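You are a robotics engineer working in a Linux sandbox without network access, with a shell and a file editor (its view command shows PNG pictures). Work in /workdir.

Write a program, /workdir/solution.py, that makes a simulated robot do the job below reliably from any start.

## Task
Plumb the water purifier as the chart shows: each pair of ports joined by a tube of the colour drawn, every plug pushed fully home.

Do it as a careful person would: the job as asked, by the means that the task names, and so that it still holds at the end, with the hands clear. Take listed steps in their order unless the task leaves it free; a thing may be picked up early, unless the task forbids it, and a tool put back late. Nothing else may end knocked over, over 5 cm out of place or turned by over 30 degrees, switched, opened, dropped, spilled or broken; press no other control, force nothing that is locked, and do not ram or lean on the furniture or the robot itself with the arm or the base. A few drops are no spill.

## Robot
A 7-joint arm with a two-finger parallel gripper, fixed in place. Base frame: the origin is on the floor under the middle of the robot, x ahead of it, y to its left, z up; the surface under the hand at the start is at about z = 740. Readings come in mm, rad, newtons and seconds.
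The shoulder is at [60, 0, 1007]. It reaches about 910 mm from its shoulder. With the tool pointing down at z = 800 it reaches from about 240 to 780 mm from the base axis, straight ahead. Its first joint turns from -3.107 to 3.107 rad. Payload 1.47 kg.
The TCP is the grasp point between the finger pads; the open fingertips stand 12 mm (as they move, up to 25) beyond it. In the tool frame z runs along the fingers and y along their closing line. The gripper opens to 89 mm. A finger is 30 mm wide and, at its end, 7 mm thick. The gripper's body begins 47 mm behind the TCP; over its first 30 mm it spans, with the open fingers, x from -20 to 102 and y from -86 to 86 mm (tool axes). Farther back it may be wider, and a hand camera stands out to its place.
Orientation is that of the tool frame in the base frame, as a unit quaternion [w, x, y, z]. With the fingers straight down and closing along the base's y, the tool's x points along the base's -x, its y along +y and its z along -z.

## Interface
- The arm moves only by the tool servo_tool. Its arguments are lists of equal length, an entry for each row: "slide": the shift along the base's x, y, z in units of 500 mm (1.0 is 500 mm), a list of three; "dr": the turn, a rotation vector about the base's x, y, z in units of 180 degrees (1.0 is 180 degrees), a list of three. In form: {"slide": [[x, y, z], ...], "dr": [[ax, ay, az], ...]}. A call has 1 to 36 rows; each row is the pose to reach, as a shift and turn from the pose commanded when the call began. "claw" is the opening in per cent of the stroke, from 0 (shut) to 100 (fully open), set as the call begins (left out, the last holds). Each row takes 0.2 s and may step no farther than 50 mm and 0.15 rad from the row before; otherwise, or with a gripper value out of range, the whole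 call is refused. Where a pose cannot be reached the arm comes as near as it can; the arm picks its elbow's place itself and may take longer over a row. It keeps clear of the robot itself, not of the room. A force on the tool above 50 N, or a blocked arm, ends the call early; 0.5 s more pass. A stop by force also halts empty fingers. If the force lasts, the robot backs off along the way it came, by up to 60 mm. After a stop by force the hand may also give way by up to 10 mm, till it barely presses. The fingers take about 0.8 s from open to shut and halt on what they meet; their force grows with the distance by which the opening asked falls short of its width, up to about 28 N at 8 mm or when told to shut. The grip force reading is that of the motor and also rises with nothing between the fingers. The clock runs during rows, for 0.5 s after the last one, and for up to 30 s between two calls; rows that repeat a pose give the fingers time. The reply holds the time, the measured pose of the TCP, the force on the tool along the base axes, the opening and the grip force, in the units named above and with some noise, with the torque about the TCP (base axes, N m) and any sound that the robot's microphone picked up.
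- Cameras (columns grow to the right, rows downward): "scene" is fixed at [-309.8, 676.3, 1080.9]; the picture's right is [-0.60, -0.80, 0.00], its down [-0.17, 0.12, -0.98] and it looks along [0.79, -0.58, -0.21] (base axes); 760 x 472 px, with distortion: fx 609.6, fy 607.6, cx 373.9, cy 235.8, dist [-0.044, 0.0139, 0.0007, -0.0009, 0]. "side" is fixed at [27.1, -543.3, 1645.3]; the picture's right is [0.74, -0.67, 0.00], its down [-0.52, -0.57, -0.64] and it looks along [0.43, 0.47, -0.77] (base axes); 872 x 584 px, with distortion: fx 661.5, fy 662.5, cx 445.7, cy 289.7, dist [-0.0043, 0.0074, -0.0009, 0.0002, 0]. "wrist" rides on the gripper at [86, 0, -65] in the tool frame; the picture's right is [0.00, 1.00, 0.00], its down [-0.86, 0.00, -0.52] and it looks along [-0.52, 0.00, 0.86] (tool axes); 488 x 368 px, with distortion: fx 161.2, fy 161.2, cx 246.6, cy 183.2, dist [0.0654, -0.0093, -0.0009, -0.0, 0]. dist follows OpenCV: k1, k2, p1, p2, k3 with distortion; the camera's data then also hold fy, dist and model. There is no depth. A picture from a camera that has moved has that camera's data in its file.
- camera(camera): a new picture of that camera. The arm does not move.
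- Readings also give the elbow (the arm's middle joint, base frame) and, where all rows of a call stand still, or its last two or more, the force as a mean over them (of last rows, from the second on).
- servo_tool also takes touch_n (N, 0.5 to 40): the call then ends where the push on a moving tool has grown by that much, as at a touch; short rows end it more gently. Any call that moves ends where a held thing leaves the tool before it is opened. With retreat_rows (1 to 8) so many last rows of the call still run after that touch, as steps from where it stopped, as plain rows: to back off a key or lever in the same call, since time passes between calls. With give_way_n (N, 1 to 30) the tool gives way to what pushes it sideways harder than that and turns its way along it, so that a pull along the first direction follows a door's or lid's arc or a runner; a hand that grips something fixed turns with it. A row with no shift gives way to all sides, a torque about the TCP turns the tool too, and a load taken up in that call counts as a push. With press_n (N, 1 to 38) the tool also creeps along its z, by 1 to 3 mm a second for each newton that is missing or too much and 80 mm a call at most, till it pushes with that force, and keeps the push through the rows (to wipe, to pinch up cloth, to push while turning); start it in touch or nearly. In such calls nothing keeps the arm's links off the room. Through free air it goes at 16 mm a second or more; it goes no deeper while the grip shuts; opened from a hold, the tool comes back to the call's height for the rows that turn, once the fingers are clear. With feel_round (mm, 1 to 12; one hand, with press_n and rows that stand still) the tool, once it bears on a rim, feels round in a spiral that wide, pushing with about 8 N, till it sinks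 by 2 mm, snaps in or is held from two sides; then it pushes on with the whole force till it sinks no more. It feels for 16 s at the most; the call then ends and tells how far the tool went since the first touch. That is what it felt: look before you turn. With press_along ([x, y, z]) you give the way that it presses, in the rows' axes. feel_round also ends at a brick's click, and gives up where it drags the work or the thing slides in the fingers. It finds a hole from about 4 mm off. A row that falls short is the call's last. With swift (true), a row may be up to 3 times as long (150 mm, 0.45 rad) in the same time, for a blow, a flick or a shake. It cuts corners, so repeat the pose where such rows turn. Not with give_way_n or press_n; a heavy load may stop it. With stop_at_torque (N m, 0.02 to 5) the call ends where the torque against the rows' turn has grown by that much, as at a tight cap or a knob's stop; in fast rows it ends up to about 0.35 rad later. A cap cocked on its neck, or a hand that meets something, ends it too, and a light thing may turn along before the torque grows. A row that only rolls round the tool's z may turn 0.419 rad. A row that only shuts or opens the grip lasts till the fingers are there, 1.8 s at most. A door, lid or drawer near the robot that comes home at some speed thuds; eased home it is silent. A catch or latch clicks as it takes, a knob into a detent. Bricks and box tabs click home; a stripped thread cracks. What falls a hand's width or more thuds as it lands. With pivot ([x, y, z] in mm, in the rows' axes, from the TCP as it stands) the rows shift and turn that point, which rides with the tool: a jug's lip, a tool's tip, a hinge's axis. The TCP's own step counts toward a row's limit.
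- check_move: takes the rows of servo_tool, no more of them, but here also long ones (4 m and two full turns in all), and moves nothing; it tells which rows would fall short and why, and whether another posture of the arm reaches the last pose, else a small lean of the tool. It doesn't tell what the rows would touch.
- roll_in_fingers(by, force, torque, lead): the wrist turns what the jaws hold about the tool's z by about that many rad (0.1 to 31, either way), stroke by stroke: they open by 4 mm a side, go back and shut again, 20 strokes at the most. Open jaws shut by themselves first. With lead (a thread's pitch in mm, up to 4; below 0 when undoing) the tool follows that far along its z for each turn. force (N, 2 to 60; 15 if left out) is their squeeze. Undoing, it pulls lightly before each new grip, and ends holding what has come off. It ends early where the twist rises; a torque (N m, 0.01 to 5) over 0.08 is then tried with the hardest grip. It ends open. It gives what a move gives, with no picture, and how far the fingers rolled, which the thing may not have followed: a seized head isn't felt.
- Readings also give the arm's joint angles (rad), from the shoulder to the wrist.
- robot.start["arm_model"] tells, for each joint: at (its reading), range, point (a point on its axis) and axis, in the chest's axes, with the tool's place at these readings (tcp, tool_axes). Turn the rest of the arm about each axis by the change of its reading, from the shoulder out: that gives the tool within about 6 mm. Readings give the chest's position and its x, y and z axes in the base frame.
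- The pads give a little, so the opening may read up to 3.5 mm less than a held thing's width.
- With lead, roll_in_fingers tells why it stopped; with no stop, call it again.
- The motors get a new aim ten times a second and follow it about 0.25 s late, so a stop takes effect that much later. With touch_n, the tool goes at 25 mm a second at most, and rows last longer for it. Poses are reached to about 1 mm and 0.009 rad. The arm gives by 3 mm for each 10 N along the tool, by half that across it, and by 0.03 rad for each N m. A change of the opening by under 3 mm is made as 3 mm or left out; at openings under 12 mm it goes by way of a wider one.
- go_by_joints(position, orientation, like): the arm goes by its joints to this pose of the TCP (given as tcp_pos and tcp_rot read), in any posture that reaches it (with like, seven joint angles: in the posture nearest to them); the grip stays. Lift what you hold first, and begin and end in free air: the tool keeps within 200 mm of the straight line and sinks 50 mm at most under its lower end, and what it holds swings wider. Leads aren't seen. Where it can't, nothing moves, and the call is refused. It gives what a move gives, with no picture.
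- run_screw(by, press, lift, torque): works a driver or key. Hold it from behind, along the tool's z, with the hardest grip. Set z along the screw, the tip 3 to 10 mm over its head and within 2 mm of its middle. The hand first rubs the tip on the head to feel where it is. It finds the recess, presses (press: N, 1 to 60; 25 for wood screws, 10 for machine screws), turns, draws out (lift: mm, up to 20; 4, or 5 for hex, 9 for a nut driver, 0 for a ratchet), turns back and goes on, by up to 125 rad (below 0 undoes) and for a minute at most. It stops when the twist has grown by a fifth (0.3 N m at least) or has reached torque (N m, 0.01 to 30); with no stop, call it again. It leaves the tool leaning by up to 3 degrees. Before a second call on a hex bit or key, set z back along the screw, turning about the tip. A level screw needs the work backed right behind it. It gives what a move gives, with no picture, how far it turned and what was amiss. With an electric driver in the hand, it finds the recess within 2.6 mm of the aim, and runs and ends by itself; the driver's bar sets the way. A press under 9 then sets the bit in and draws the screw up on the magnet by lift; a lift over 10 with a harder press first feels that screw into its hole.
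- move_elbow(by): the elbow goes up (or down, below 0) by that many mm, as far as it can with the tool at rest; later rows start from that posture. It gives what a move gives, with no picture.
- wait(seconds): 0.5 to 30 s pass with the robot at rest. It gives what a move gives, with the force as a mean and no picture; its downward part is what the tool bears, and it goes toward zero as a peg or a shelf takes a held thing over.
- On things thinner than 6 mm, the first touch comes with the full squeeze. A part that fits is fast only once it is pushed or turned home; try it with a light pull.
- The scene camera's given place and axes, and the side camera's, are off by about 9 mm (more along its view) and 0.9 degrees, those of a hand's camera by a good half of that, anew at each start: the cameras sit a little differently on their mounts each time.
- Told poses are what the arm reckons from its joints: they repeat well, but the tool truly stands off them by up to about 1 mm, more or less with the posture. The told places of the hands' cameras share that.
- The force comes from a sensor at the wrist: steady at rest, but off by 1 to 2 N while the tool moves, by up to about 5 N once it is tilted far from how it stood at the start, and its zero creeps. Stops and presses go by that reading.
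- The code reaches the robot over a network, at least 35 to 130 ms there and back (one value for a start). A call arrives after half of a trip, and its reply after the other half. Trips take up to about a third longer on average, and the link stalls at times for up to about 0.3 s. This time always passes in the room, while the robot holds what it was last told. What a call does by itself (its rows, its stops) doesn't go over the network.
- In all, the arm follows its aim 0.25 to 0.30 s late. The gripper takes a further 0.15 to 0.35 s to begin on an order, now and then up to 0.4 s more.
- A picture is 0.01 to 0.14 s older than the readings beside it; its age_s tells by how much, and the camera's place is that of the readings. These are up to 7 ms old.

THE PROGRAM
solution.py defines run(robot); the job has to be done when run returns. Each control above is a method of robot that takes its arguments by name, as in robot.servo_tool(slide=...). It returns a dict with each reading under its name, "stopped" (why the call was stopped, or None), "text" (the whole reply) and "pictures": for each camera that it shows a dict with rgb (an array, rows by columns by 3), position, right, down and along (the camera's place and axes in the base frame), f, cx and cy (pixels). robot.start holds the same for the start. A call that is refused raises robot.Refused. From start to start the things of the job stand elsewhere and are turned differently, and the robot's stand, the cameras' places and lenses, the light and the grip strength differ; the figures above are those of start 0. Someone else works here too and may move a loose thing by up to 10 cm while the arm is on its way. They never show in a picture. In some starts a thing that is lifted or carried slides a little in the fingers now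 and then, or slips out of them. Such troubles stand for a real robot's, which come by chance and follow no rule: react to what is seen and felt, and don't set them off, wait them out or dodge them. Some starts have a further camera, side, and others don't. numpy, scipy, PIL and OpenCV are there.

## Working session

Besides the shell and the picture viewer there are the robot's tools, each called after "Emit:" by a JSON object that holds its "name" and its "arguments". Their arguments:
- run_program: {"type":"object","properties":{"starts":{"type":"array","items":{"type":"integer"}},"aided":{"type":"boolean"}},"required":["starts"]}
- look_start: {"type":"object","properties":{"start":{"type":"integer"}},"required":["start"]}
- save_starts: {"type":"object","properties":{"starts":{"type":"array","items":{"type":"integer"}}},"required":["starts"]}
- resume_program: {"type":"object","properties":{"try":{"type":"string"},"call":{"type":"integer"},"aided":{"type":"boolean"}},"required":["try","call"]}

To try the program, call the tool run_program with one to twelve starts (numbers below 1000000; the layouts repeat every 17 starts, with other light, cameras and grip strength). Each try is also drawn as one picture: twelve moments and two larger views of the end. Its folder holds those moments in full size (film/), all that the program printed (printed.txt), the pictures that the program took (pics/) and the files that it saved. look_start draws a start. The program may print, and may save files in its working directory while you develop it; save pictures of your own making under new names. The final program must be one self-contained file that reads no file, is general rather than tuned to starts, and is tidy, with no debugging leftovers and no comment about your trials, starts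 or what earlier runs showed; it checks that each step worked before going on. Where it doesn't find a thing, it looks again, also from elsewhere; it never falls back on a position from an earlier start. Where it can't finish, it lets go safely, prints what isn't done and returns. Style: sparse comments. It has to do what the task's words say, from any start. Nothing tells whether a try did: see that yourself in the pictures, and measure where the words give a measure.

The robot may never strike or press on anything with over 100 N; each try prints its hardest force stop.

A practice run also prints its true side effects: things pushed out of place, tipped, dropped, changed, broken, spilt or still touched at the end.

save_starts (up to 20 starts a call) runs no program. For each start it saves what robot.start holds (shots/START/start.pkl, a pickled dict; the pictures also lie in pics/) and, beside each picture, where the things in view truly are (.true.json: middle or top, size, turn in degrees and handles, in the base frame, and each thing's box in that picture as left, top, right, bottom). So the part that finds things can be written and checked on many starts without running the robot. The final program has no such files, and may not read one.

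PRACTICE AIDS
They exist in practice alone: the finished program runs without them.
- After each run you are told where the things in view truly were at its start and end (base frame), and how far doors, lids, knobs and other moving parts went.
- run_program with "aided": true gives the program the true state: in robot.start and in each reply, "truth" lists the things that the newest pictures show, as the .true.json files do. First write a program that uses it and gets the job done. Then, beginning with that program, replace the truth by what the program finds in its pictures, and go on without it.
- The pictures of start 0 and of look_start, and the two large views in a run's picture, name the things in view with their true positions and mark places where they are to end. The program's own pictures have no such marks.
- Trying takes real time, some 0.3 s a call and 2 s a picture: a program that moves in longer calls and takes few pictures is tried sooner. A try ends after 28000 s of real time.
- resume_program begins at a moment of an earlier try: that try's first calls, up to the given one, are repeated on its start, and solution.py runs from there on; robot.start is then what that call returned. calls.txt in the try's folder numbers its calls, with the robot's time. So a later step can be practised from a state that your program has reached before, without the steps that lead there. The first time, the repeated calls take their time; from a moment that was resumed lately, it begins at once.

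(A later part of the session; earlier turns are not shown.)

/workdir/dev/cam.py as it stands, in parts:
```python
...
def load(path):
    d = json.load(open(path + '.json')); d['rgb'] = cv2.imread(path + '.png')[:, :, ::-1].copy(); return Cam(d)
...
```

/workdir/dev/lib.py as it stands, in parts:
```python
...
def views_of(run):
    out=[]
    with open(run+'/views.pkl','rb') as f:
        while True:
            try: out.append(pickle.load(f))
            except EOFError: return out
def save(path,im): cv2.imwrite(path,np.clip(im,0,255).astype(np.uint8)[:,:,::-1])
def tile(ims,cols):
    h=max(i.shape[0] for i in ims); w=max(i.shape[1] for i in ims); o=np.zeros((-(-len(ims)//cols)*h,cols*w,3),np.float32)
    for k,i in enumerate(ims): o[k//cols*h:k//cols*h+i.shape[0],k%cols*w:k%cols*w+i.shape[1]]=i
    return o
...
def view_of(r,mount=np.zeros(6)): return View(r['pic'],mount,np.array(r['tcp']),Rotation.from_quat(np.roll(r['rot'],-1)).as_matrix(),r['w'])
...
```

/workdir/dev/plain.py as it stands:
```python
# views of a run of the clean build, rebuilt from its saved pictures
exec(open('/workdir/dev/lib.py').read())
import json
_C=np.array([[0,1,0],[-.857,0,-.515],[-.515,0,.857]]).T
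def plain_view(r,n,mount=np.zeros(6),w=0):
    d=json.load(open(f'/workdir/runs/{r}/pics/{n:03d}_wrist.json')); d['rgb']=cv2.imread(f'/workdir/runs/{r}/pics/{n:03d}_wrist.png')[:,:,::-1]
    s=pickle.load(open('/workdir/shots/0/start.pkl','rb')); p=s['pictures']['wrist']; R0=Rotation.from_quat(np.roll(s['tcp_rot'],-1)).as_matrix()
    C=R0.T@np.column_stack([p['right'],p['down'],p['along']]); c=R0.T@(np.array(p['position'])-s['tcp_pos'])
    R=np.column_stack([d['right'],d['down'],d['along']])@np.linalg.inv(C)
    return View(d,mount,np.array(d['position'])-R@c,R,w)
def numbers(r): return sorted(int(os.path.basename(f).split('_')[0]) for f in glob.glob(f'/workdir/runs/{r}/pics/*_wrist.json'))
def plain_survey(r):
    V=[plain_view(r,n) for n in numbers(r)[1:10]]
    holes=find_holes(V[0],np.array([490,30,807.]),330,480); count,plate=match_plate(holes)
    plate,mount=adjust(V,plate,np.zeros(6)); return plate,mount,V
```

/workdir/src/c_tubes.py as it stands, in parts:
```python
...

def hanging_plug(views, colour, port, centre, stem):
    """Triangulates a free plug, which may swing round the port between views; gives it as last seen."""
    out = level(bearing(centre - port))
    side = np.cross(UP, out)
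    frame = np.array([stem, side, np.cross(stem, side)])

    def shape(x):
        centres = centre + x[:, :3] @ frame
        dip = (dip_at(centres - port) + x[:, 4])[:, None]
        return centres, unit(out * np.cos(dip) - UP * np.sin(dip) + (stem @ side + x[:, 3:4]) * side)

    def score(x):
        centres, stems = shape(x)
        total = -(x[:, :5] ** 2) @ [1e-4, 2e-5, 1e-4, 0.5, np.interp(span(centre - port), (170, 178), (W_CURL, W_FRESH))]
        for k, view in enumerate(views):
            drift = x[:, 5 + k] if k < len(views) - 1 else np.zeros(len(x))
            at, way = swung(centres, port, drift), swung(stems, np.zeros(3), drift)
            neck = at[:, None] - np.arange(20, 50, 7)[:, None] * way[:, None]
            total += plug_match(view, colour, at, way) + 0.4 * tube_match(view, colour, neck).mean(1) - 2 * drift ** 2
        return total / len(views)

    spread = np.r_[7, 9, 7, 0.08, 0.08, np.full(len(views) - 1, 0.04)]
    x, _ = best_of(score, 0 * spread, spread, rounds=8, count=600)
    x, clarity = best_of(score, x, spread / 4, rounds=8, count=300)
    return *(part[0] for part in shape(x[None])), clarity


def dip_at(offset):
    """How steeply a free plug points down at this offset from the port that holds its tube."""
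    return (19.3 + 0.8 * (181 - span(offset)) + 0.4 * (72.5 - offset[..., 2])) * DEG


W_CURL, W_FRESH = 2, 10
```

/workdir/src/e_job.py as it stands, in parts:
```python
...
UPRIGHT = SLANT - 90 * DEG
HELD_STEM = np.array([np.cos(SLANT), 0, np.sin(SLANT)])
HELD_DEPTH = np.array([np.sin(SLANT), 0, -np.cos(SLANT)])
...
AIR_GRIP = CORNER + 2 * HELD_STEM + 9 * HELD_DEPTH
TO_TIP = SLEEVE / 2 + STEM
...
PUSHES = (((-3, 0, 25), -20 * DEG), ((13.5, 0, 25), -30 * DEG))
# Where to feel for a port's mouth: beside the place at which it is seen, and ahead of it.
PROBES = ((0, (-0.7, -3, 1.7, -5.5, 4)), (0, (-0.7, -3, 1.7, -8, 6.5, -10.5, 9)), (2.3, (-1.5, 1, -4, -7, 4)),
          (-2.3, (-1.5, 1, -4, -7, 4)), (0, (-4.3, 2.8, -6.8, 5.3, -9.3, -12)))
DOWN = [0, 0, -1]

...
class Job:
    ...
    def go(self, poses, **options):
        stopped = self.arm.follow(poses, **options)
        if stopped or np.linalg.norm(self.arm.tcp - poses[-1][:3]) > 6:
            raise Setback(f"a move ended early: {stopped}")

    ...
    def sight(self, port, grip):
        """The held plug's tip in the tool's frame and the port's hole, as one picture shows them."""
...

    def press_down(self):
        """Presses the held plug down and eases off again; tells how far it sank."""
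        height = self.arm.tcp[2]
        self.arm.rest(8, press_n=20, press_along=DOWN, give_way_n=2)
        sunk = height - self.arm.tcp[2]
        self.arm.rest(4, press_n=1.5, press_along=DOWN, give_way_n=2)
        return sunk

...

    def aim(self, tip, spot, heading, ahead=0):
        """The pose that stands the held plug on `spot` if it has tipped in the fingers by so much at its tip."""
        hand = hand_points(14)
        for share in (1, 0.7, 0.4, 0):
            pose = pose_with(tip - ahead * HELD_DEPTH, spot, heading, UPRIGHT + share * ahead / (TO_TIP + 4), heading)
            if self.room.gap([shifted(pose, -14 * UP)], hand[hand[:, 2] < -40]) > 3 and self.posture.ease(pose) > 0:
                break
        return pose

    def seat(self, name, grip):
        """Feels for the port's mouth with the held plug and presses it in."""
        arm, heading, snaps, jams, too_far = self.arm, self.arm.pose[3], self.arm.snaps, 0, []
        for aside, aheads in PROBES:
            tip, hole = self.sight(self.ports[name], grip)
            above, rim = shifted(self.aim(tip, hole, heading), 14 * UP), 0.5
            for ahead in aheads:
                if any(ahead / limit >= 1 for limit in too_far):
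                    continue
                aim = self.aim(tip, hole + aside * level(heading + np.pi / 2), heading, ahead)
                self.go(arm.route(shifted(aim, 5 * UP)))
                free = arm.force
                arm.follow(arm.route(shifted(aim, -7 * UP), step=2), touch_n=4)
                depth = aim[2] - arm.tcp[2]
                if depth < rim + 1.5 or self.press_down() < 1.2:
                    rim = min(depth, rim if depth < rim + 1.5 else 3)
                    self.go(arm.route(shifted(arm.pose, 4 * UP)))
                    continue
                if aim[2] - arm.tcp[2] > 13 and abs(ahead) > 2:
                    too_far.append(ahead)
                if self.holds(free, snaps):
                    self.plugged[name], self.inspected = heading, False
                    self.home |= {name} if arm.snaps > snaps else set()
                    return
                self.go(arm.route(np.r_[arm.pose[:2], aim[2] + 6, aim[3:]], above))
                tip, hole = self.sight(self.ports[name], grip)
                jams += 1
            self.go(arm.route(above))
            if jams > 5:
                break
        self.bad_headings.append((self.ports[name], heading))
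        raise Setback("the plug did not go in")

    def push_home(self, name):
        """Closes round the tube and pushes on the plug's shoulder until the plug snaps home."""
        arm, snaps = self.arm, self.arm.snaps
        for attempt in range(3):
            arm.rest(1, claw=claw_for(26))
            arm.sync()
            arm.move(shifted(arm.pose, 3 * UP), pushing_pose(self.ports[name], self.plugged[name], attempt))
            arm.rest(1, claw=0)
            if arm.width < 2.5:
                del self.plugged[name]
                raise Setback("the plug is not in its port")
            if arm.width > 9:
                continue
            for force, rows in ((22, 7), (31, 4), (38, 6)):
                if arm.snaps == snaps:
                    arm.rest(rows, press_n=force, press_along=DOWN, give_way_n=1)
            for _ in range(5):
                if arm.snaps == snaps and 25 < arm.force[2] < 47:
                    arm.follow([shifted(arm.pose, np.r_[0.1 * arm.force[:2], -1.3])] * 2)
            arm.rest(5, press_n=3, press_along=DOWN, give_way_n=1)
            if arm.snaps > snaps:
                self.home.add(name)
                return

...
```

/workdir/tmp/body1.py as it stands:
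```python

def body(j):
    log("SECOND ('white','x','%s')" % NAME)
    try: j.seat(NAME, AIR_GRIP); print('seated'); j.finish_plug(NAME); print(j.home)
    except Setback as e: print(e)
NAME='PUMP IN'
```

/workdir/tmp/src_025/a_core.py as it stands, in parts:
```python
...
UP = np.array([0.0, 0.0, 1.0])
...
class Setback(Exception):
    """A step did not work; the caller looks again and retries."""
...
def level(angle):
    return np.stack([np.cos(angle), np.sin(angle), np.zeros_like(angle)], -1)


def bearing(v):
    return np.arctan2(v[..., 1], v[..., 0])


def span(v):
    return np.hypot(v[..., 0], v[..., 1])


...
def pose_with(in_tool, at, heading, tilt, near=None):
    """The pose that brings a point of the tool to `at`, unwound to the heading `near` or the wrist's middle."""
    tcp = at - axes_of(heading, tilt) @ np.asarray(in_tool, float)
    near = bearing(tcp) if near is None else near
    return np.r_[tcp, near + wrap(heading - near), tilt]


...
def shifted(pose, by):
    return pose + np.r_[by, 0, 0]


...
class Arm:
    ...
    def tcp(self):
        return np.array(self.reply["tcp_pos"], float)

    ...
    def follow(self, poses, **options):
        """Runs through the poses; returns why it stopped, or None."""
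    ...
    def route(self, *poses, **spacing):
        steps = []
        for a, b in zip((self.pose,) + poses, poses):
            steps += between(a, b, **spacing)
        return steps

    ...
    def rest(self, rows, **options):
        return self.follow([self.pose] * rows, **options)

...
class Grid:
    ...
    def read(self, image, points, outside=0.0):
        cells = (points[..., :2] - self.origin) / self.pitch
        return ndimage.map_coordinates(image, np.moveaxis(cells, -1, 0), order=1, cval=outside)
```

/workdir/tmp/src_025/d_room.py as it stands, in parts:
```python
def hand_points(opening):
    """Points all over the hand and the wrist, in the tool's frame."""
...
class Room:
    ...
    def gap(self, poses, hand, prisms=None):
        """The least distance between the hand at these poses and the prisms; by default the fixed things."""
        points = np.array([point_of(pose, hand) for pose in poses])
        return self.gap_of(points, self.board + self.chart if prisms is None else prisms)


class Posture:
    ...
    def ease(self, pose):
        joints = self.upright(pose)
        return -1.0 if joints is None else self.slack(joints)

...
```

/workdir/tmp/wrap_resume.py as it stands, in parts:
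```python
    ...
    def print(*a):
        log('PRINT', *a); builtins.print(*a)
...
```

```bash
cd /workdir; cut -c1-125 runs/032_start105/log.txt | sed 's/ q \[[^]]*\]//' | grep -v ' go servo'; tail -22 tmp/u10.txt; awk '$4<=177' tmp/u10.txt | grep '^0'
```

```text
SECOND ('white','x','PUMP IN')
1 sight pic
    hole_beside [470.67, 143.58, 806.68] 0.41999998688697815
    held_plug [-6.5, 1.6, 21.13]
3 seat servo 6 {'touch_n': 4} t 492.5 [459.3, 159.3, 843.8] F [0.9, -1.1, 0.9] w 14.0 q [0.41, 0.17, 0.28, 2.31, -0.93, 1.03,
4 press_down servo 8 {'press_n': 20, 'give_way_n': 2} t 494.8 [458.2, 162.9, 841.3] F [-1.5, 1.1, 17.7] w 14.0 q [0.44, 0.21,
5 press_down servo 4 {'press_n': 1.5, 'give_way_n': 2} t 496.2 [456.2, 159.8, 841.6] F [0.5, -0.2, 3.4] w 14.0 q [0.43, 0.19,
6 holds servo 3  t 497.5 [456.2, 159.9, 843.8] F [1.0, -1.0, 0.5] w 14.0
7 holds servo 3  t 498.8 [456.3, 160.0, 846.1] F [0.9, -1.2, 0.4] w 14.0
8 holds servo 3  t 500.0 [456.2, 160.2, 846.9] F [1.0, -1.1, 0.4] w 14.0
10 sight pic
    hole_beside [470.67, 143.58, 806.71] 0.41999998688697815
    held_plug [-6.82, 1.6, 20.75]
12 seat servo 6 {'touch_n': 4} t 504.8 [459.3, 157.6, 836.1] F [1.9, -2.7, 1.0] w 14.0 q [0.44, 0.22, 0.28, 2.31, -1.0, 1.08,
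13 press_down servo 8 {'press_n': 20, 'give_way_n': 2} t 507.1 [459.9, 158.2, 829.9] F [-0.3, -2.6, 19.7] w 14.0 q [0.45, 0.2
14 press_down servo 4 {'press_n': 1.5, 'give_way_n': 2} t 508.6 [459.3, 157.8, 830.6] F [3.0, 0.1, 2.2] w 14.0 q [0.44, 0.24,
15 holds servo 3  t 509.8 [458.6, 156.6, 831.8] F [1.3, 0.6, 1.0] w 14.0
16 holds servo 3  t 511.1 [458.2, 155.8, 833.0] F [0.5, -0.8, 0.8] w 14.0
17 holds servo 3  t 512.4 [458.2, 155.5, 835.0] F [0.9, -1.3, 0.5] w 14.0
19 sight pic
    hole_beside [470.25, 143.31, 806.71] 0.41999998688697815
    held_plug [-6.5, 1.0, 21.13]
21 seat servo 6 {'touch_n': 4} t 516.7 [461.1, 158.1, 843.1] F [1.2, -1.5, 1.0] w 14.0 q [0.38, 0.15, 0.27, 2.33, -0.88, 0.96
22 press_down servo 8 {'press_n': 20, 'give_way_n': 2} t 518.9 [462.0, 157.5, 830.8] F [0.0, -3.2, 17.5] w 13.7 q [0.39, 0.19
23 press_down servo 4 {'press_n': 1.5, 'give_way_n': 2} t 520.4 [459.7, 155.7, 831.2] F [1.6, -1.8, 0.8] w 13.7 q [0.38, 0.18
24 holds servo 3  t 521.6 [459.7, 155.8, 833.2] F [1.2, -1.0, 0.1] w 13.7
25 holds servo 3  t 522.9 [459.8, 156.0, 834.2] F [1.0, -0.7, 0.2] w 13.7
26 holds servo 3  t 524.2 [459.8, 156.2, 836.1] F [0.8, -0.8, 0.1] w 13.7
28 sight pic
    hole_beside [470.76, 143.62, 806.44] 0.4099999964237213
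    held_plug [-6.18, 2.0, 21.51]
30 seat servo 6 {'touch_n': 4} t 529.2 [460.7, 157.9, 842.8] F [1.3, -1.6, 0.5] w 13.7 q [0.35, 0.13, 0.26, 2.34, -0.81, 0.91
31 press_down servo 8 {'press_n': 20, 'give_way_n': 2} t 531.5 [461.7, 156.6, 832.1] F [1.4, -2.4, 17.0] w 13.7 q [0.36, 0.16
32 press_down servo 4 {'press_n': 1.5, 'give_way_n': 2} t 532.9 [459.8, 155.3, 832.4] F [2.4, -1.0, 2.9] w 13.7 q [0.36, 0.16
33 holds servo 3  t 534.2 [459.3, 155.0, 834.4] F [0.7, -0.8, 0.4] w 13.7
34 holds servo 3  t 535.5 [459.3, 155.3, 836.5] F [0.6, -0.8, 0.2] w 13.7
35 holds servo 3  t 536.8 [459.3, 155.2, 838.7] F [0.5, -0.9, 0.3] w 13.7
37 sight pic
    hole_beside [470.67, 143.58, 806.71] 0.41999998688697815
    held_plug [-7.78, 1.6, 19.6]
39 sight pic
    hole_beside [470.67, 143.58, 806.68] 0.4099999964237213
    held_plug [-8.11, 1.6, 19.21]
41 seat servo 6 {'touch_n': 4} t 541.7 [458.7, 157.9, 836.8] F [0.9, -1.3, 0.5] w 13.7 q [0.4, 0.18, 0.28, 2.32, -0.94, 1.01,
42 press_down servo 8 {'press_n': 20, 'give_way_n': 2} t 544.0 [458.7, 159.6, 828.0] F [0.8, -2.4, 17.3] w 13.7 q [0.43, 0.24
43 press_down servo 4 {'press_n': 1.5, 'give_way_n': 2} t 545.5 [457.4, 159.0, 828.7] F [2.8, 0.8, 2.5] w 13.7 q [0.42, 0.22,
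44 holds servo 3  t 546.7 [456.3, 157.4, 830.5] F [0.4, -0.3, 1.1] w 13.7
45 holds servo 3  t 548.0 [456.4, 157.5, 832.0] F [0.7, -1.2, 0.6] w 13.7
46 holds servo 3  t 549.3 [456.5, 157.6, 833.8] F [0.9, -1.4, 0.6] w 13.7
48 sight pic
    hole_beside [470.59, 143.52, 806.75] 0.3700000047683716
    held_plug [-6.18, 1.6, 21.51]
50 seat servo 6 {'touch_n': 4} t 553.2 [459.8, 157.5, 840.6] F [0.6, -0.9, 0.7] w 13.7 q [0.38, 0.15, 0.27, 2.33, -0.88, 0.96
51 press_down servo 8 {'press_n': 20, 'give_way_n': 2} t 555.5 [460.0, 158.3, 830.2] F [0.9, -1.8, 17.4] w 13.7 q [0.4, 0.2, 
52 press_down servo 4 {'press_n': 1.5, 'give_way_n': 2} t 557.0 [457.6, 156.3, 830.7] F [1.4, -0.9, 1.6] w 13.7 q [0.39, 0.18
53 holds servo 3  t 558.2 [457.5, 156.4, 831.6] F [1.2, -1.4, 0.6] w 13.7
54 holds servo 3  t 559.5 [457.5, 156.4, 833.5] F [1.0, -1.1, 0.2] w 13.7
55 holds servo 3  t 560.8 [457.4, 156.5, 834.5] F [1.0, -1.0, 0.1] w 13.7
57 sight pic
    hole_beside [470.6, 143.53, 806.73] 0.3799999952316284
    held_plug [-6.5, 1.6, 21.13]
PRINT the plug did not go in
02481 348 white 182 [ 2.5 -0.4 -0.8  1.8] [ 1.3 -0.6 -0.4  1.8] [ 0.1 -1.3  0.6  1.8] [-0.3 -1.1  0.4  1.8]
02481 464 white 181 [ 2.6 -0.7  0.8  1.8] [-0.3 -0.7  0.9  1.8] [-1.2 -0.6  1.   1.8] [-1.5 -0.7  1.2  1.8]
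02481 524 red 182 [-0.4  0.7 -2.1  1.6] [-1.2  0.5 -1.8  1.6] [-1.6  0.5 -1.7  1.6] [-1.4  0.5 -1.7  1.6]
[[[ -6.16  -3.32   2.01   5.43   6.57]
  [ -3.73  -2.3   -0.44   1.22   2.18]
  [ -2.96  -1.54   0.06   1.83   2.51]
  [  1.49   1.64   1.74   1.81   1.82]]

 [[ -5.73  -1.65   0.36   2.41   2.99]
  [ -3.86  -2.38  -0.53   1.13   1.89]
  [ -4.16  -1.39   0.37   1.73   2.14]
  [  1.48   1.62   1.74   1.8    1.82]]

 [[ -4.48  -1.38  -0.07   0.91   3.1 ]
  [ -3.88  -2.31  -0.6    1.2    1.84]
  [ -3.33  -1.18   0.39   1.66   2.2 ]
  [  1.51   1.62   1.74   1.8    1.82]]

 [[ -4.99  -1.3   -0.27   1.2    3.03]
  [-11.25  -2.63  -0.62   1.17   1.78]
  [ -1.86  -1.03   0.45   1.93  10.34]
  [  0.88   1.61   1.74   1.8    1.82]]]
02163 397 white 174 [ 4.2 -0.  -1.9  1.8] [ 4.9  0.1 -2.   1.8] [ 4.8  0.2 -2.1  1.8] [ 5.2  0.1 -2.   1.8]
02468 343 red 143 [-1.1 -1.1  1.7  1.6] [-0.9 -1.2  1.8  1.6] [-0.9 -1.2  1.7  1.6] [-2.1 -1.2  1.9  1.6]
02468 542 white 177 [0.3 0.7 0.  1.8] [-3.3  0.3  0.9  1.8] [-4.5  0.3  1.2  1.8] [-5.   0.3  1.3  1.8]
02469 138 blue 172 [-0.9 -1.8 -0.3  1.8] [-0.4 -1.9 -0.   1.8] [-1.3 -1.8 -0.2  1.8] [-1.2 -1.7 -0.2  1.8]
02471 512 white 173 [ 1.3 -1.8  0.2  1.8] [ 4.4 -1.6 -0.7  1.8] [ 5.5 -1.6 -0.8  1.8] [ 7.2 -1.6 -0.9  1.8]
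02471 553 white 146 [ 4.1 -2.9  0.7  1.4] [ 3.9 -3.   1.   1.4] [ 0.3 -2.6  1.5  1.4] [-0.4 -2.5  1.6  1.4]
02475 156 white 168 [ 1.5 -3.  -0.5  1.5] [-6.2 -2.9  1.1  1.5] [-8.8 -3.   1.9  1.5] [-9.8 -3.   2.2  1.5]
02476 304 white 166 [1.8 0.6 2.4 1.2] [-1.8  0.8  2.8  1.1] [-7.   1.6  5.   1.1] [-8.5  1.8  5.1  1.1]
02476 675 red 177 [-1.3 -2.6  0.1  1.8] [ 2.2 -2.6 -0.6  1.8] [ 2.8 -2.5 -0.8  1.8] [ 2.7 -2.5 -0.7  1.8]
02476 800 red 127 [-9.1 -2.2  1.3  1.6] [-2.9 -1.3 -0.8  1.6] [-1.1 -1.1 -1.   1.6] [ 0.6 -0.9 -1.7  1.6]
02476 968 red 116 [-32.   -3.   -0.6   1.5] [-0.8 -1.4 -2.   1.5] [-1.1 -2.  -1.5  1.5] [-1.2 -1.9 -1.6  1.5]
02476 1307 red 105 [19.5 -2.7  4.1  1.3] [27.1 -0.1 -1.3  1.3] [28.3  0.8 -2.9  1.2] [ 28.7   3.  -17.2   1.2]
```

```bash
cd /workdir; cat > tmp/u11.py <<'EOF'
exec(open('dev/lib.py').read())
r='runs/'+sys.argv[1]; ports,mount=pickle.load(open(r+'/ports.pkl','rb'))[:2]; ims=[]
for l in views_of(r):
    v=view_of(l,mount); P=[t for t in l['truth'] if 'plug' in t['name']]
    t=min(P,key=lambda t:np.linalg.norm(np.array(t['centre'])-v.tcp)); q=v.tool.T@(np.array(t['centre'])-v.tcp)-AIR_GRIP-7.5*HELD_STEM
    print(l['n'],np.array([q@HELD_STEM,q@HELD_DEPTH,q[1]]),t['tilt'],t['yaw'],t['centre'],t['foot_top_z'],v.tcp,np.degrees(bearing(v.tool[:,1])+np.pi/2).round())
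    ims.append(cv2.resize(v.rgb[100:300,167:327],None,fx=2.5,fy=2.5,interpolation=cv2.INTER_CUBIC))
save('tmp/a.png',tile(ims[:6],3))
EOF
python tmp/u11.py 032_start105; ls runs/032_start105/film
```

```text
1 [-1.4  -6.68 -0.33] 10 -154.0 [474.0, 138.0, 842.0] [820.0, 863.0] [460.9 159.5 859.7] 122.0
10 [-2.05 -6.44 -0.11] 14 -153.0 [473.0, 137.0, 843.0] [821.0, 864.0] [459.8 158.2 860. ] 122.0
19 [-1.52 -8.8  -0.31] 20 -152.0 [474.0, 136.0, 843.0] [821.0, 865.0] [459.8 159.3 860.6] 122.0
28 [-2.31 -8.49  0.51] 27 -150.0 [474.0, 136.0, 844.0] [823.0, 866.0] [459.5 158.7 860.9] 122.0
37 [-2.85 -9.17 -0.29] 31 -149.0 [473.0, 134.0, 844.0] [823.0, 865.0] [458.7 157.6 860.4] 122.0
39 [-2.95 -9.53 -0.28] 31 -149.0 [473.0, 134.0, 844.0] [823.0, 865.0] [458.5 157.9 860.3] 122.0
48 [-3.37 -8.99 -0.3 ] 31 -149.0 [474.0, 135.0, 842.0] [821.0, 863.0] [459.8 158.5 857.8] 122.0
57 [-3.2  -9.45  0.51] 31 -149.0 [475.0, 135.0, 841.0] [820.0, 863.0] [459.8 158.4 857. ] 122.0
00_0s.png
01_26s.png
02_54s.png
03_80s.png
04_107s.png
05_141s.png
06_197s.png
07_248s.png
08_311s.png
09_387s.png
10_479s.png
11_563s.png
```

View /workdir/tmp/a.png

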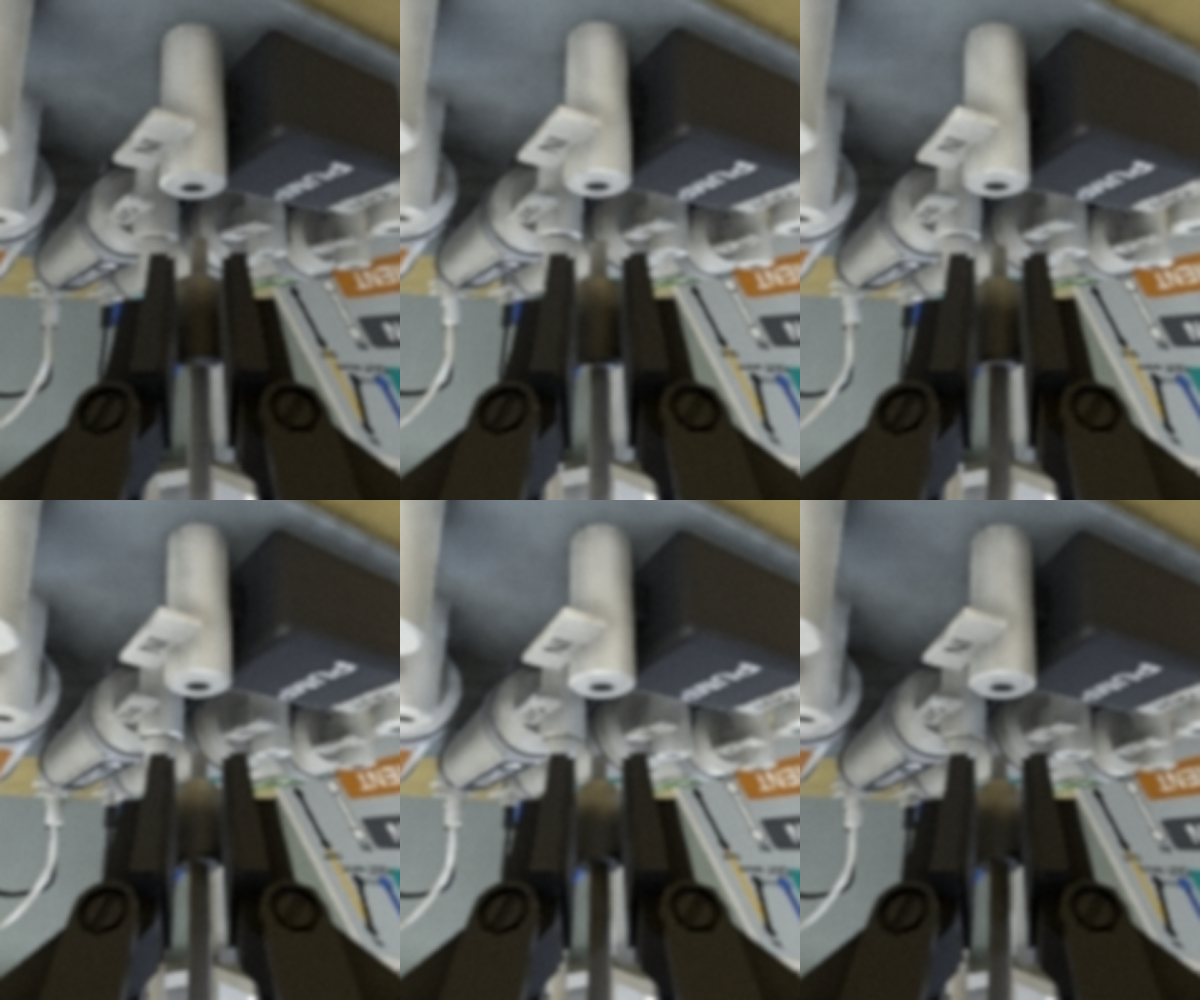

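```bash
cd /workdir; python - <<'EOF'
p='src/c_tubes.py'; s=open(p).read()
s=s.replace("np.interp(span(centre - port), (170, 178), (W_CURL, W_FRESH))]","np.interp(span(centre - port), (173, 179), (0.8, 8))]").replace("\n\nW_CURL, W_FRESH = 2, 10\n","")
i=s.index("def dip_at("); d=s[i:]; s=s[:i].rstrip('\n')+'\n\n\n'; s=s.replace("def hanging_plug(", d.rstrip('\n')+"\n\n\ndef hanging_plug(")
open(p,'w').write(s)
p='src/e_job.py'; s=open(p).read()
old=s[s.index("    def press_down(self):"):s.index("    def push_home(self, name):")]
new='''    def aim(self, tip, spot, heading, ahead=0):
        """The pose that stands the held plug on `spot`, if it has tipped in the fingers so that this lies `ahead`."""
        hand = hand_points(14)
        for share in (1, 0.7, 0.4, 0):
            pose = pose_with(tip - ahead * HELD_DEPTH, spot, heading, UPRIGHT + share * ahead / (TO_TIP + 6), heading)
            if self.room.gap([shifted(pose, -14 * UP)], hand[hand[:, 2] < -40]) > 3 and self.posture.ease(pose) > 0:
                break
        return pose

    def tap(self, aim):
        """Lowers the held plug till it touches; gives its depth below the aim and the force in free air."""
        self.go(self.arm.route(shifted(aim, 5 * UP)))
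        free = self.arm.force
        self.arm.follow(self.arm.route(shifted(aim, -(NO_TOUCH + 1.5) * UP), step=2), touch_n=4)
        return aim[2] - self.arm.tcp[2], free

    def lift(self, aim):
        self.go(self.arm.route(np.r_[self.arm.pose[:2], max(aim[2], self.arm.pose[2]) + 3.5, aim[3:]]))

    def feel_for_mouth(self, tip, spot, heading):
        """Taps along the line on which the plug can tip. The mouth is a dip with the port's rim on both sides."""
        depths, touches = {}, []
        for k in sorted(range(-8, 9), key=abs):
            if touches and min(abs(k - i) for i in touches) > 3:
                continue
            aim = self.aim(tip, spot, heading, k * TAP_STEP)
            depths[k], _ = self.tap(aim)
            self.lift(aim)
            touches += [k] * bool(depths[k] < NO_TOUCH)
            dips = {i: depths[i] - max(min(depths.get(i + side * n, 99) for n in (1, 2)) for side in (-1, 1)) for i in depths}
            if max(dips.values()) > 1.5 or len(touches) > 7:
                break
        near = max(dips, key=dips.get) + np.arange(-1, 2)
        return TAP_STEP * np.average(near, weights=[max(dips.get(i, 0), 0.01) for i in near])

    def press_in(self, aim, least):
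        """Presses the held plug down if it dips by `least`; tells whether it then holds against a light tug."""
        arm, snaps = self.arm, self.arm.snaps
        depth, free = self.tap(aim)
        if least < depth < NO_TOUCH - least:
            arm.rest(8, press_n=20, press_along=DOWN, give_way_n=2)
            sunk = aim[2] - arm.tcp[2] - depth
            arm.rest(4, press_n=1.5, press_along=DOWN, give_way_n=2)
            for _ in range(3 * (sunk > 1.2)):
                if arm.snaps == snaps:
                    arm.follow([shifted(arm.pose, np.clip((arm.force - free)[2] + 3.5, 2, 9) / 2.2 * UP)] * 3)
                if arm.snaps > snaps or (arm.force - free)[2] < -1.5:
                    return True
        self.lift(aim)
        return False

    def seat(self, name, grip):
        heading, snaps = self.arm.pose[3], self.arm.snaps
        for attempt, aside in enumerate((0, 0, 0, 2.2, -2.2, 0)):
            tip, hole = self.sight(self.ports[name], grip)
            spot = hole + aside * level(heading + np.pi / 2)
            ahead, least = (self.feel_for_mouth(tip, spot, heading), -5) if attempt else (-0.5, 2)
            if self.press_in(self.aim(tip, spot, heading, ahead), least):
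                self.plugged[name], self.inspected = heading, False
                self.home |= {name} if self.arm.snaps > snaps else set()
                return
            self.go(self.arm.route(shifted(self.aim(tip, hole, heading), 14 * UP)))
        self.bad_headings.append((self.ports[name], heading))
        raise Setback("the plug did not go in")

'''
new=new.replace("if least < depth < NO_TOUCH - least:","if depth > least and (depth < NO_TOUCH or least < 0):")
s=s.replace(old,new)
old=s[s.index("# Where to feel for a port's mouth"):s.index("DOWN = [0")]
s=s.replace(old,"TAP_STEP, NO_TOUCH = 2.3, 9.0\n")
open(p,'w').write(s)
EOF
tail -42 src/c_tubes.py; python tmp/u8.py; python dev/mkresume.py 025_start105 tmp/body1.py && dev/build.sh 8 tmp/wrap_resume.py
```

```text
    sides, curls = np.arange(0, 360, 1.5) * DEG, np.arange(-0.15, 1.3, 0.15)
    scan = np.array([score(np.c_[sides, np.tile([c, 0, 0, 0, 0, 0], (len(sides), 1))]) for c in curls])
    peaks = np.argwhere(scan == ndimage.maximum_filter(scan, (5, 15), mode=("nearest", "wrap")))
    spread = np.array([0.08, 0.1, 0.15, 0.25, 0.1, 0.1, 0.12])
    x, value = max((best_of(score, np.r_[sides[j], curls[i], np.zeros(5)], spread, rounds=10, count=320)
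                    for i, j in peaks[np.argsort(-scan[tuple(peaks.T)])[:5]]), key=lambda fit: fit[1])
    curve, far, stem = (part[0] for part in shape(x[None]))
    return far, stem, value


def dip_at(offset):
    """How steeply a free plug points down at this offset from the port that holds its tube."""
    return (19.3 + 0.8 * (181 - span(offset)) + 0.4 * (72.5 - offset[..., 2])) * DEG


def hanging_plug(views, colour, port, centre, stem):
    """Triangulates a free plug, which may swing round the port between views; gives it as last seen."""
    out = level(bearing(centre - port))
    side = np.cross(UP, out)
    frame = np.array([stem, side, np.cross(stem, side)])

    def shape(x):
        centres = centre + x[:, :3] @ frame
        dip = (dip_at(centres - port) + x[:, 4])[:, None]
        return centres, unit(out * np.cos(dip) - UP * np.sin(dip) + (stem @ side + x[:, 3:4]) * side)

    def score(x):
        centres, stems = shape(x)
        total = -(x[:, :5] ** 2) @ [1e-4, 2e-5, 1e-4, 0.5, np.interp(span(centre - port), (173, 179), (0.8, 8))]
        for k, view in enumerate(views):
            drift = x[:, 5 + k] if k < len(views) - 1 else np.zeros(len(x))
            at, way = swung(centres, port, drift), swung(stems, np.zeros(3), drift)
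            neck = at[:, None] - np.arange(20, 50, 7)[:, None] * way[:, None]
            total += plug_match(view, colour, at, way) + 0.4 * tube_match(view, colour, neck).mean(1) - 2 * drift ** 2
        return total / len(views)

    spread = np.r_[7, 9, 7, 0.08, 0.08, np.full(len(views) - 1, 0.04)]
    x, _ = best_of(score, 0 * spread, spread, rounds=8, count=600)
    x, clarity = best_of(score, x, spread / 4, rounds=8, count=300)
    return *(part[0] for part in shape(x[None])), clarity


025_start115 [402.13 111.77 806.78] [385.49 291.52 880.55] [-0.07  0.93 -0.35] 2.7798638192508784
455 [ 382.39  322.14 1030.89] [385.7  292.34 874.77] [-0.07  0.93 -0.35] 1.8768196284264942
457 [394.26 390.16 967.91] [385.38 292.67 879.3 ] [-0.08  0.95 -0.29] 1.6818244987476971
025_start105 [490.02  76.17 806.71] [470.86 257.51 877.31] [-0.09  0.92 -0.39] 2.6700396783460736
322 [ 477.83  183.38 1071.24] [470.83 255.08 886.24] [-0.1   0.95 -0.28] 1.654797719994052
324 [ 471.86  263.45 1053.85] [470.76 257.54 881.25] [-0.1   0.95 -0.29] 1.7354170239496378
built
```

```bash
cd /workdir; python - <<'EOF'
exec(open('dev/plain.py').read())
for r,lo,hi in (('025_start115',440,470),('025_start105',310,335)):
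    for n in numbers(r):
        if lo<=n<=hi: v=plain_view(r,n); print(r,n,v.place,v.tcp,np.degrees(np.arccos(-v.tool[2,2])).round())
EOF
sed -n 400,416p runs/025_start115/calls.txt | tr '\n' ';'
```

```text
025_start115 452 [ 397.9  209.9 1113.5] [ 400.39  143.37 1027.66] 16.0
025_start115 455 [ 382.7  316.5 1029.6] [389.86 225.46 970.77] 4.0
025_start115 457 [393.9 384.6 966.3] [390.09 296.79 902.46] nan
025_start115 463 [461.9 296.1 855. ] [421.31 195.56 861.57] 40.0
025_start105 318 [ 487.3  177.4 1113.4] [ 489.17  110.93 1027.5 ] 16.0
025_start105 322 [ 477.4  187.3 1071.5] [481.28 139.45 974.06] 27.0
025_start105 324 [ 471.4  267.3 1054.6] [474.12 232.12 951.87] 35.0
025_start105 329 [405.  251.9 854.6] [461.63 159.43 861.03] 40.0
400 655.6 s servo_tool;401 656.5 s servo_tool;402 660.3 s servo_tool;403 661.8 s servo_tool;404 666.9 s go_by_joints;405 667.1 s camera;406 669.1 s servo_tool;407 670.3 s go_by_joints;408 670.4 s camera;409 671.8 s servo_tool;410 672.0 s camera;411 672.3 s check_move;412 673.8 s servo_tool;413 675.5 s servo_tool;414 679.1 s servo_tool;415 679.3 s camera;416 680.4 s servo_tool;<stdin>:4: RuntimeWarning: invalid value encountered in arccos
```

Emit:
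{"name": "resume_program", "arguments": {"try": "025_start105", "call": 287, "aided": true}}

```text
start 105: the program ran to its end; ended at 789 s after 225 calls; force stops 0; side effects: purifier plug carbon out is still touched; picture: runs/033_start105/film.png
truly, at the start (base frame, mm): red tube middle [481.0, 220.0, 745.0]; red tube plug middle [357.0, 228.0, 747.0], turned -94.0 degrees; red tube plug middle [605.0, 211.0, 747.0], turned -94.0 degrees; white tube middle [544.0, -325.0, 745.0]; white tube plug middle [420.0, -336.0, 747.0], turned -85.0 degrees; white tube plug middle [668.0, -314.0, 747.0], turned -85.0 degrees; white tube middle [562.0, 229.0, 745.0]; white tube plug middle [438.0, 242.0, 747.0], turned -96.0 degrees; white tube plug middle [686.0, 216.0, 747.0], turned -96.0 degrees; white tube middle [485.0, 365.0, 747.0]; white tube plug middle [370.0, 319.0, 747.0], turned -68.0 degrees; white tube plug middle [598.0, 419.0, 747.0], turned -58.0 degrees; blue tube middle [618.0, -358.0, 745.0]; blue tube plug middle [494.0, -358.0, 747.0], turned -90.0 degrees; blue tube plug middle [743.0, -358.0, 747.0], turned -90.0 degrees; blue tube middle [592.0, 397.0, 745.0]
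truly, at the end (base frame, mm): red tube middle [481.0, 220.0, 745.0]; red tube plug middle [357.0, 228.0, 747.0], turned -94.0 degrees; red tube plug middle [605.0, 211.0, 747.0], turned -94.0 degrees; white tube middle [462.0, -177.0, 878.0]; white tube plug middle [498.0, -169.0, 812.0], turned 172.0 degrees; white tube plug middle [428.0, -171.0, 812.0], turned 5.0 degrees; white tube middle [478.0, 108.0, 891.0]; white tube plug middle [473.0, 135.0, 841.0], turned -149.0 degrees; white tube plug middle [489.0, 75.0, 812.0], turned -167.0 degrees; white tube middle [485.0, 365.0, 747.0]; white tube plug middle [370.0, 319.0, 747.0], turned -68.0 degrees; white tube plug middle [598.0, 419.0, 747.0], turned -58.0 degrees; blue tube middle [602.0, -172.0, 878.0]; blue tube plug middle [638.0, -164.0, 812.0], turned 176.0 degrees; blue tube plug middle [567.0, -166.0, 812.0], turned 5.0 degrees; blue tube middle [592.0, 397.0, 745.0]
the plug did not go in
```

```bash
cd /workdir; cut -c1-105 runs/033_start105/log.txt | sed 's/ q \[.*//' | grep -v ' go servo'; python tmp/u11.py 033_start105
```

```text
SECOND ('white','x','PUMP IN')
1 sight pic
    hole_beside [470.72, 143.6, 806.68] 0.4099999964237213
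    held_plug [-6.18, 1.6, 21.51]
3 tap servo 8 {'touch_n': 4} t 492.6 [459.4, 159.3, 843.8] F [0.8, -0.9, 1.1] w 14.0
4 press_in servo 8 {'press_n': 20, 'give_way_n': 2} t 494.8 [458.1, 163.1, 841.1] F [-2.1, 1.3, 18.4] w 1
5 press_in servo 4 {'press_n': 1.5, 'give_way_n': 2} t 496.3 [456.6, 159.7, 841.6] F [0.9, -0.5, 3.6] w 1
6 press_in servo 3  t 497.6 [455.9, 159.7, 843.9] F [0.9, -1.0, 0.6] w 14.0
7 press_in servo 3  t 498.8 [456.0, 159.7, 845.1] F [0.9, -1.0, 0.5] w 14.0
8 press_in servo 3  t 500.1 [455.9, 159.7, 846.6] F [1.0, -1.0, 0.5] w 14.0
11 sight pic
    hole_beside [470.57, 143.51, 806.46] 0.4099999964237213
    held_plug [-7.46, 1.4, 19.98]
13 tap servo 8 {'touch_n': 4} t 504.6 [458.5, 158.7, 843.3] F [0.4, -1.2, 1.5] w 14.0
16 tap servo 8 {'touch_n': 4} t 509.1 [460.5, 157.4, 833.9] F [1.7, -2.3, 1.6] w 14.0
19 tap servo 8 {'touch_n': 4} t 513.0 [459.0, 159.8, 844.9] F [0.7, -0.8, 0.7] w 14.0
22 tap servo 8 {'touch_n': 4} t 517.2 [459.5, 158.8, 832.5] F [1.1, -1.4, 0.8] w 14.0
25 tap servo 8 {'touch_n': 4} t 521.1 [459.8, 158.1, 846.8] F [0.5, -0.6, 0.5] w 14.0
28 tap servo 8 {'touch_n': 4} t 525.5 [459.5, 158.6, 831.3] F [1.0, -1.1, 0.9] w 14.0
31 tap servo 8 {'touch_n': 4} t 529.5 [460.8, 156.8, 848.3] F [0.3, -0.7, 1.1] w 14.0
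34 tap servo 8 {'touch_n': 4} t 533.1 [460.1, 156.9, 849.6] F [0.5, -0.8, 0.5] w 14.0
37 tap servo 8 {'touch_n': 4} t 536.8 [461.4, 156.1, 849.9] F [0.6, -0.5, 0.4] w 14.0
40 tap servo 8 {'touch_n': 4} t 540.8 [461.3, 154.8, 849.2] F [0.8, -0.6, 0.6] w 14.0
43 tap servo 8 {'touch_n': 4} t 544.8 [463.2, 153.4, 850.3] F [0.7, -1.0, 1.1] w 14.0
46 tap servo 8 {'touch_n': 4} t 549.0 [459.2, 158.7, 844.6] F [0.5, -1.2, 1.0] w 14.0
47 press_in servo 8 {'press_n': 20, 'give_way_n': 2} t 551.2 [458.0, 162.1, 842.0] F [-1.9, 0.5, 17.0] w 
48 press_in servo 4 {'press_n': 1.5, 'give_way_n': 2} t 552.7 [456.5, 159.0, 842.5] F [1.2, -0.9, 3.0] w 
49 press_in servo 3  t 553.9 [456.3, 158.7, 844.3] F [0.8, -1.4, 0.6] w 14.0
50 press_in servo 3  t 555.2 [456.0, 158.9, 845.6] F [0.7, -1.3, 0.6] w 14.0
51 press_in servo 3  t 556.5 [456.3, 158.9, 847.7] F [1.0, -1.2, 0.7] w 14.0
54 sight pic
    hole_beside [470.53, 143.49, 806.72] 0.36000001430511475
    held_plug [-6.82, 1.4, 20.75]
56 tap servo 8 {'touch_n': 4} t 561.5 [459.9, 157.3, 835.2] F [1.6, -3.0, 1.8] w 14.0
59 tap servo 8 {'touch_n': 4} t 565.6 [459.4, 158.7, 833.8] F [1.0, -1.4, 0.8] w 14.0
62 tap servo 8 {'touch_n': 4} t 569.7 [459.8, 158.1, 842.3] F [1.1, -1.6, 0.8] w 14.0
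65 tap servo 8 {'touch_n': 4} t 573.9 [458.9, 158.6, 832.4] F [1.1, -1.5, 0.8] w 14.0
68 tap servo 8 {'touch_n': 4} t 578.0 [459.4, 157.6, 845.5] F [0.8, -1.0, 1.3] w 14.0
71 tap servo 8 {'touch_n': 4} t 581.7 [460.7, 156.9, 847.3] F [0.8, -1.1, 0.2] w 14.0
74 tap servo 8 {'touch_n': 4} t 585.4 [460.8, 156.8, 848.7] F [0.4, -0.7, 0.9] w 14.0
77 tap servo 8 {'touch_n': 4} t 589.2 [461.6, 156.3, 850.6] F [0.7, -0.8, 0.9] w 14.0
80 tap servo 8 {'touch_n': 4} t 593.0 [461.7, 154.6, 851.8] F [0.7, -0.9, 0.4] w 14.0
83 tap servo 8 {'touch_n': 4} t 597.1 [462.1, 153.8, 851.5] F [0.0, -0.5, 0.5] w 14.0
86 tap servo 8 {'touch_n': 4} t 601.6 [463.3, 152.2, 850.9] F [0.5, -0.5, 0.6] w 14.0
89 tap servo 8 {'touch_n': 4} t 606.0 [460.8, 156.2, 849.0] F [0.4, -0.7, 1.0] w 14.0
90 press_in servo 8 {'press_n': 20, 'give_way_n': 2} t 608.2 [460.5, 158.6, 847.5] F [-2.6, -0.1, 20.1] w
91 press_in servo 4 {'press_n': 1.5, 'give_way_n': 2} t 609.7 [458.2, 156.1, 847.9] F [1.4, 0.0, 3.2] w 1
92 press_in servo 3  t 611.0 [457.5, 155.4, 849.5] F [1.1, -1.1, 0.6] w 14.0
93 press_in servo 3  t 612.2 [458.7, 155.3, 851.6] F [0.6, -1.1, 0.7] w 14.0
94 press_in servo 3  t 613.5 [458.5, 155.4, 852.6] F [0.8, -1.1, 0.7] w 14.0
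97 sight pic
    hole_beside [470.67, 143.58, 806.64] 0.4000000059604645
    held_plug [-8.11, 1.6, 19.21]
99 tap servo 8 {'touch_n': 4} t 619.0 [457.7, 155.5, 833.1] F [1.1, -3.4, 2.5] w 14.0
102 tap servo 8 {'touch_n': 4} t 623.0 [457.2, 157.1, 831.8] F [0.8, -1.2, 0.7] w 14.0
105 tap servo 8 {'touch_n': 4} t 627.4 [458.5, 154.8, 836.7] F [1.4, -2.8, 0.6] w 14.0
108 tap servo 8 {'touch_n': 4} t 631.6 [456.6, 159.5, 831.5] F [1.0, -1.7, 0.8] w 14.0
111 tap servo 8 {'touch_n': 4} t 635.6 [458.3, 156.0, 844.6] F [0.8, -1.4, 0.7] w 14.0
114 tap servo 8 {'touch_n': 4} t 639.2 [457.9, 157.3, 847.3] F [0.8, -0.9, 0.8] w 14.0
117 tap servo 8 {'touch_n': 4} t 642.9 [458.5, 155.6, 848.9] F [0.4, -1.1, 1.0] w 14.0
120 tap servo 8 {'touch_n': 4} t 646.5 [459.1, 154.8, 850.2] F [0.1, -0.7, 1.3] w 14.0
123 tap servo 8 {'touch_n': 4} t 650.2 [459.6, 154.7, 851.4] F [0.9, -0.7, 0.0] w 14.0
126 tap servo 8 {'touch_n': 4} t 654.1 [460.7, 153.3, 852.0] F [0.9, 0.8, 1.1] w 14.0
129 tap servo 8 {'touch_n': 4} t 658.3 [462.7, 152.7, 850.4] F [3.0, -0.7, 0.1] w 14.0
132 tap servo 8 {'touch_n': 4} t 663.2 [456.4, 156.7, 832.6] F [0.6, -2.1, 1.2] w 14.0
133 press_in servo 8 {'press_n': 20, 'give_way_n': 2} t 665.5 [456.2, 157.0, 830.6] F [-1.7, -3.3, 21.6] 
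134 press_in servo 4 {'press_n': 1.5, 'give_way_n': 2} t 667.0 [453.4, 156.0, 831.0] F [1.0, 0.4, 1.1] w 
135 press_in servo 3  t 668.2 [454.3, 154.8, 832.0] F [1.2, -1.4, 0.9] w 14.0
136 press_in servo 3  t 669.5 [454.1, 155.1, 834.2] F [0.9, -1.1, 0.4] w 14.0
137 press_in servo 3  t 670.9 [454.1, 155.1, 836.0] F [0.5, -1.1, 0.2] w 14.0
140 sight pic
    hole_beside [470.57, 143.51, 806.49] 0.36000001430511475
    held_plug [-7.14, 1.4, 20.36]
142 tap servo 8 {'touch_n': 4} t 676.0 [462.0, 158.9, 834.4] F [0.6, -1.1, 0.4] w 14.0
145 tap servo 8 {'touch_n': 4} t 680.0 [462.0, 159.3, 832.7] F [1.0, -1.6, 0.7] w 14.0
148 tap servo 8 {'touch_n': 4} t 684.2 [462.7, 158.0, 836.2] F [2.8, -3.1, 1.7] w 14.0
151 tap servo 8 {'touch_n': 4} t 688.4 [461.6, 159.6, 832.1] F [0.2, -1.3, 1.8] w 14.0
154 tap servo 8 {'touch_n': 4} t 692.9 [463.5, 157.5, 841.2] F [1.6, -3.2, 1.1] w 13.7
157 tap servo 8 {'touch_n': 4} t 696.6 [460.8, 159.3, 846.8] F [-0.1, -1.0, 1.0] w 13.7
160 tap servo 8 {'touch_n': 4} t 700.3 [462.7, 157.8, 848.4] F [0.3, -0.8, 1.1] w 13.7
163 tap servo 8 {'touch_n': 4} t 704.0 [463.3, 157.1, 850.0] F [0.3, -0.6, 0.8] w 13.7
166 tap servo 8 {'touch_n': 4} t 707.8 [463.8, 155.9, 851.1] F [0.0, -0.5, 0.8] w 13.7
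169 tap servo 8 {'touch_n': 4} t 711.7 [464.4, 155.0, 852.8] F [0.2, -0.5, 0.6] w 13.7
172 tap servo 8 {'touch_n': 4} t 715.7 [464.7, 153.4, 852.8] F [-0.2, -0.5, 1.1] w 13.7
175 tap servo 8 {'touch_n': 4} t 720.5 [461.5, 160.3, 833.7] F [0.7, -1.3, 1.1] w 13.7
176 press_in servo 8 {'press_n': 20, 'give_way_n': 2} t 722.9 [461.6, 161.6, 829.4] F [-0.6, -1.6, 18.4] 
177 press_in servo 4 {'press_n': 1.5, 'give_way_n': 2} t 724.4 [459.5, 158.8, 828.7] F [0.7, -1.8, 1.7] w
178 press_in servo 3  t 725.6 [459.5, 159.3, 830.9] F [0.8, -1.5, 0.6] w 13.7
179 press_in servo 3  t 726.9 [459.3, 159.3, 833.1] F [0.8, -1.3, 0.5] w 13.7
180 press_in servo 3  t 728.1 [459.5, 159.4, 833.8] F [0.9, -1.3, 0.5] w 13.7
183 sight pic
    hole_beside [470.57, 143.51, 806.71] 0.4000000059604645
    held_plug [-8.11, 1.8, 19.21]
185 tap servo 8 {'touch_n': 4} t 733.1 [459.7, 158.3, 834.3] F [1.8, -2.8, 1.5] w 13.7
188 tap servo 8 {'touch_n': 4} t 737.2 [459.0, 159.5, 832.4] F [0.6, -1.4, 0.5] w 13.7
191 tap servo 8 {'touch_n': 4} t 741.5 [459.6, 157.3, 838.1] F [1.1, -3.3, 2.1] w 13.7
194 tap servo 8 {'touch_n': 4} t 745.7 [458.6, 160.6, 831.5] F [1.1, -1.3, 0.3] w 13.7
197 tap servo 8 {'touch_n': 4} t 749.9 [460.1, 156.6, 844.0] F [1.0, -2.2, 1.0] w 13.7
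200 tap servo 8 {'touch_n': 4} t 753.5 [459.8, 158.1, 846.9] F [0.1, -0.6, 0.9] w 13.7
203 tap servo 8 {'touch_n': 4} t 757.1 [460.1, 156.8, 848.5] F [0.8, -0.5, 1.0] w 13.7
206 tap servo 8 {'touch_n': 4} t 760.7 [460.2, 156.4, 850.0] F [0.4, -0.6, 0.3] w 13.7
209 tap servo 8 {'touch_n': 4} t 764.6 [460.8, 155.2, 851.1] F [0.4, -0.3, 0.7] w 13.7
212 tap servo 8 {'touch_n': 4} t 768.4 [461.8, 154.2, 850.9] F [0.2, 0.0, 0.4] w 13.7
215 tap servo 8 {'touch_n': 4} t 772.7 [463.0, 152.6, 850.0] F [0.7, -0.2, 0.8] w 13.7
218 tap servo 8 {'touch_n': 4} t 779.1 [459.6, 157.9, 832.2] F [0.9, -1.3, 0.8] w 13.7
219 press_in servo 8 {'press_n': 20, 'give_way_n': 2} t 781.4 [459.8, 158.5, 829.2] F [-0.8, -2.6, 19.4] 
220 press_in servo 4 {'press_n': 1.5, 'give_way_n': 2} t 782.8 [458.6, 158.3, 829.7] F [0.6, -0.1, 3.2] w
221 press_in servo 3  t 784.1 [458.0, 157.1, 831.0] F [0.1, -0.6, 0.8] w 13.7
222 press_in servo 3  t 785.4 [458.4, 157.0, 833.3] F [0.6, -1.3, 0.4] w 13.7
223 press_in servo 3  t 786.6 [458.3, 157.2, 834.2] F [0.7, -1.2, 0.4] w 13.7
PRINT the plug did not go in
1 [-1.4  -6.68 -0.33] 10 -154.0 [474.0, 138.0, 842.0] [820.0, 863.0] [460.9 159.5 859.7] 122.0
11 [-1.53 -6.85 -0.62] 15 -153.0 [472.0, 137.0, 843.0] [821.0, 865.0] [459.1 158.8 860.6] 122.0
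54 [-2.2  -7.27  0.05] 22 -152.0 [473.0, 136.0, 841.0] [820.0, 863.0] [459.3 157.9 857.8] 122.0
97 [-2.79 -6.84 -0.16] 23 -151.0 [473.0, 136.0, 843.0] [821.0, 865.0] [459.7 157.5 859.4] 122.0
140 [-3.51 -8.26 -0.5 ] 25 -150.0 [474.0, 135.0, 842.0] [820.0, 863.0] [460.2 158.  857.5] 122.0
183 [-3.56 -8.19 -0.11] 26 -150.0 [473.0, 136.0, 844.0] [823.0, 866.0] [458.9 158.7 859.5] 122.0
```

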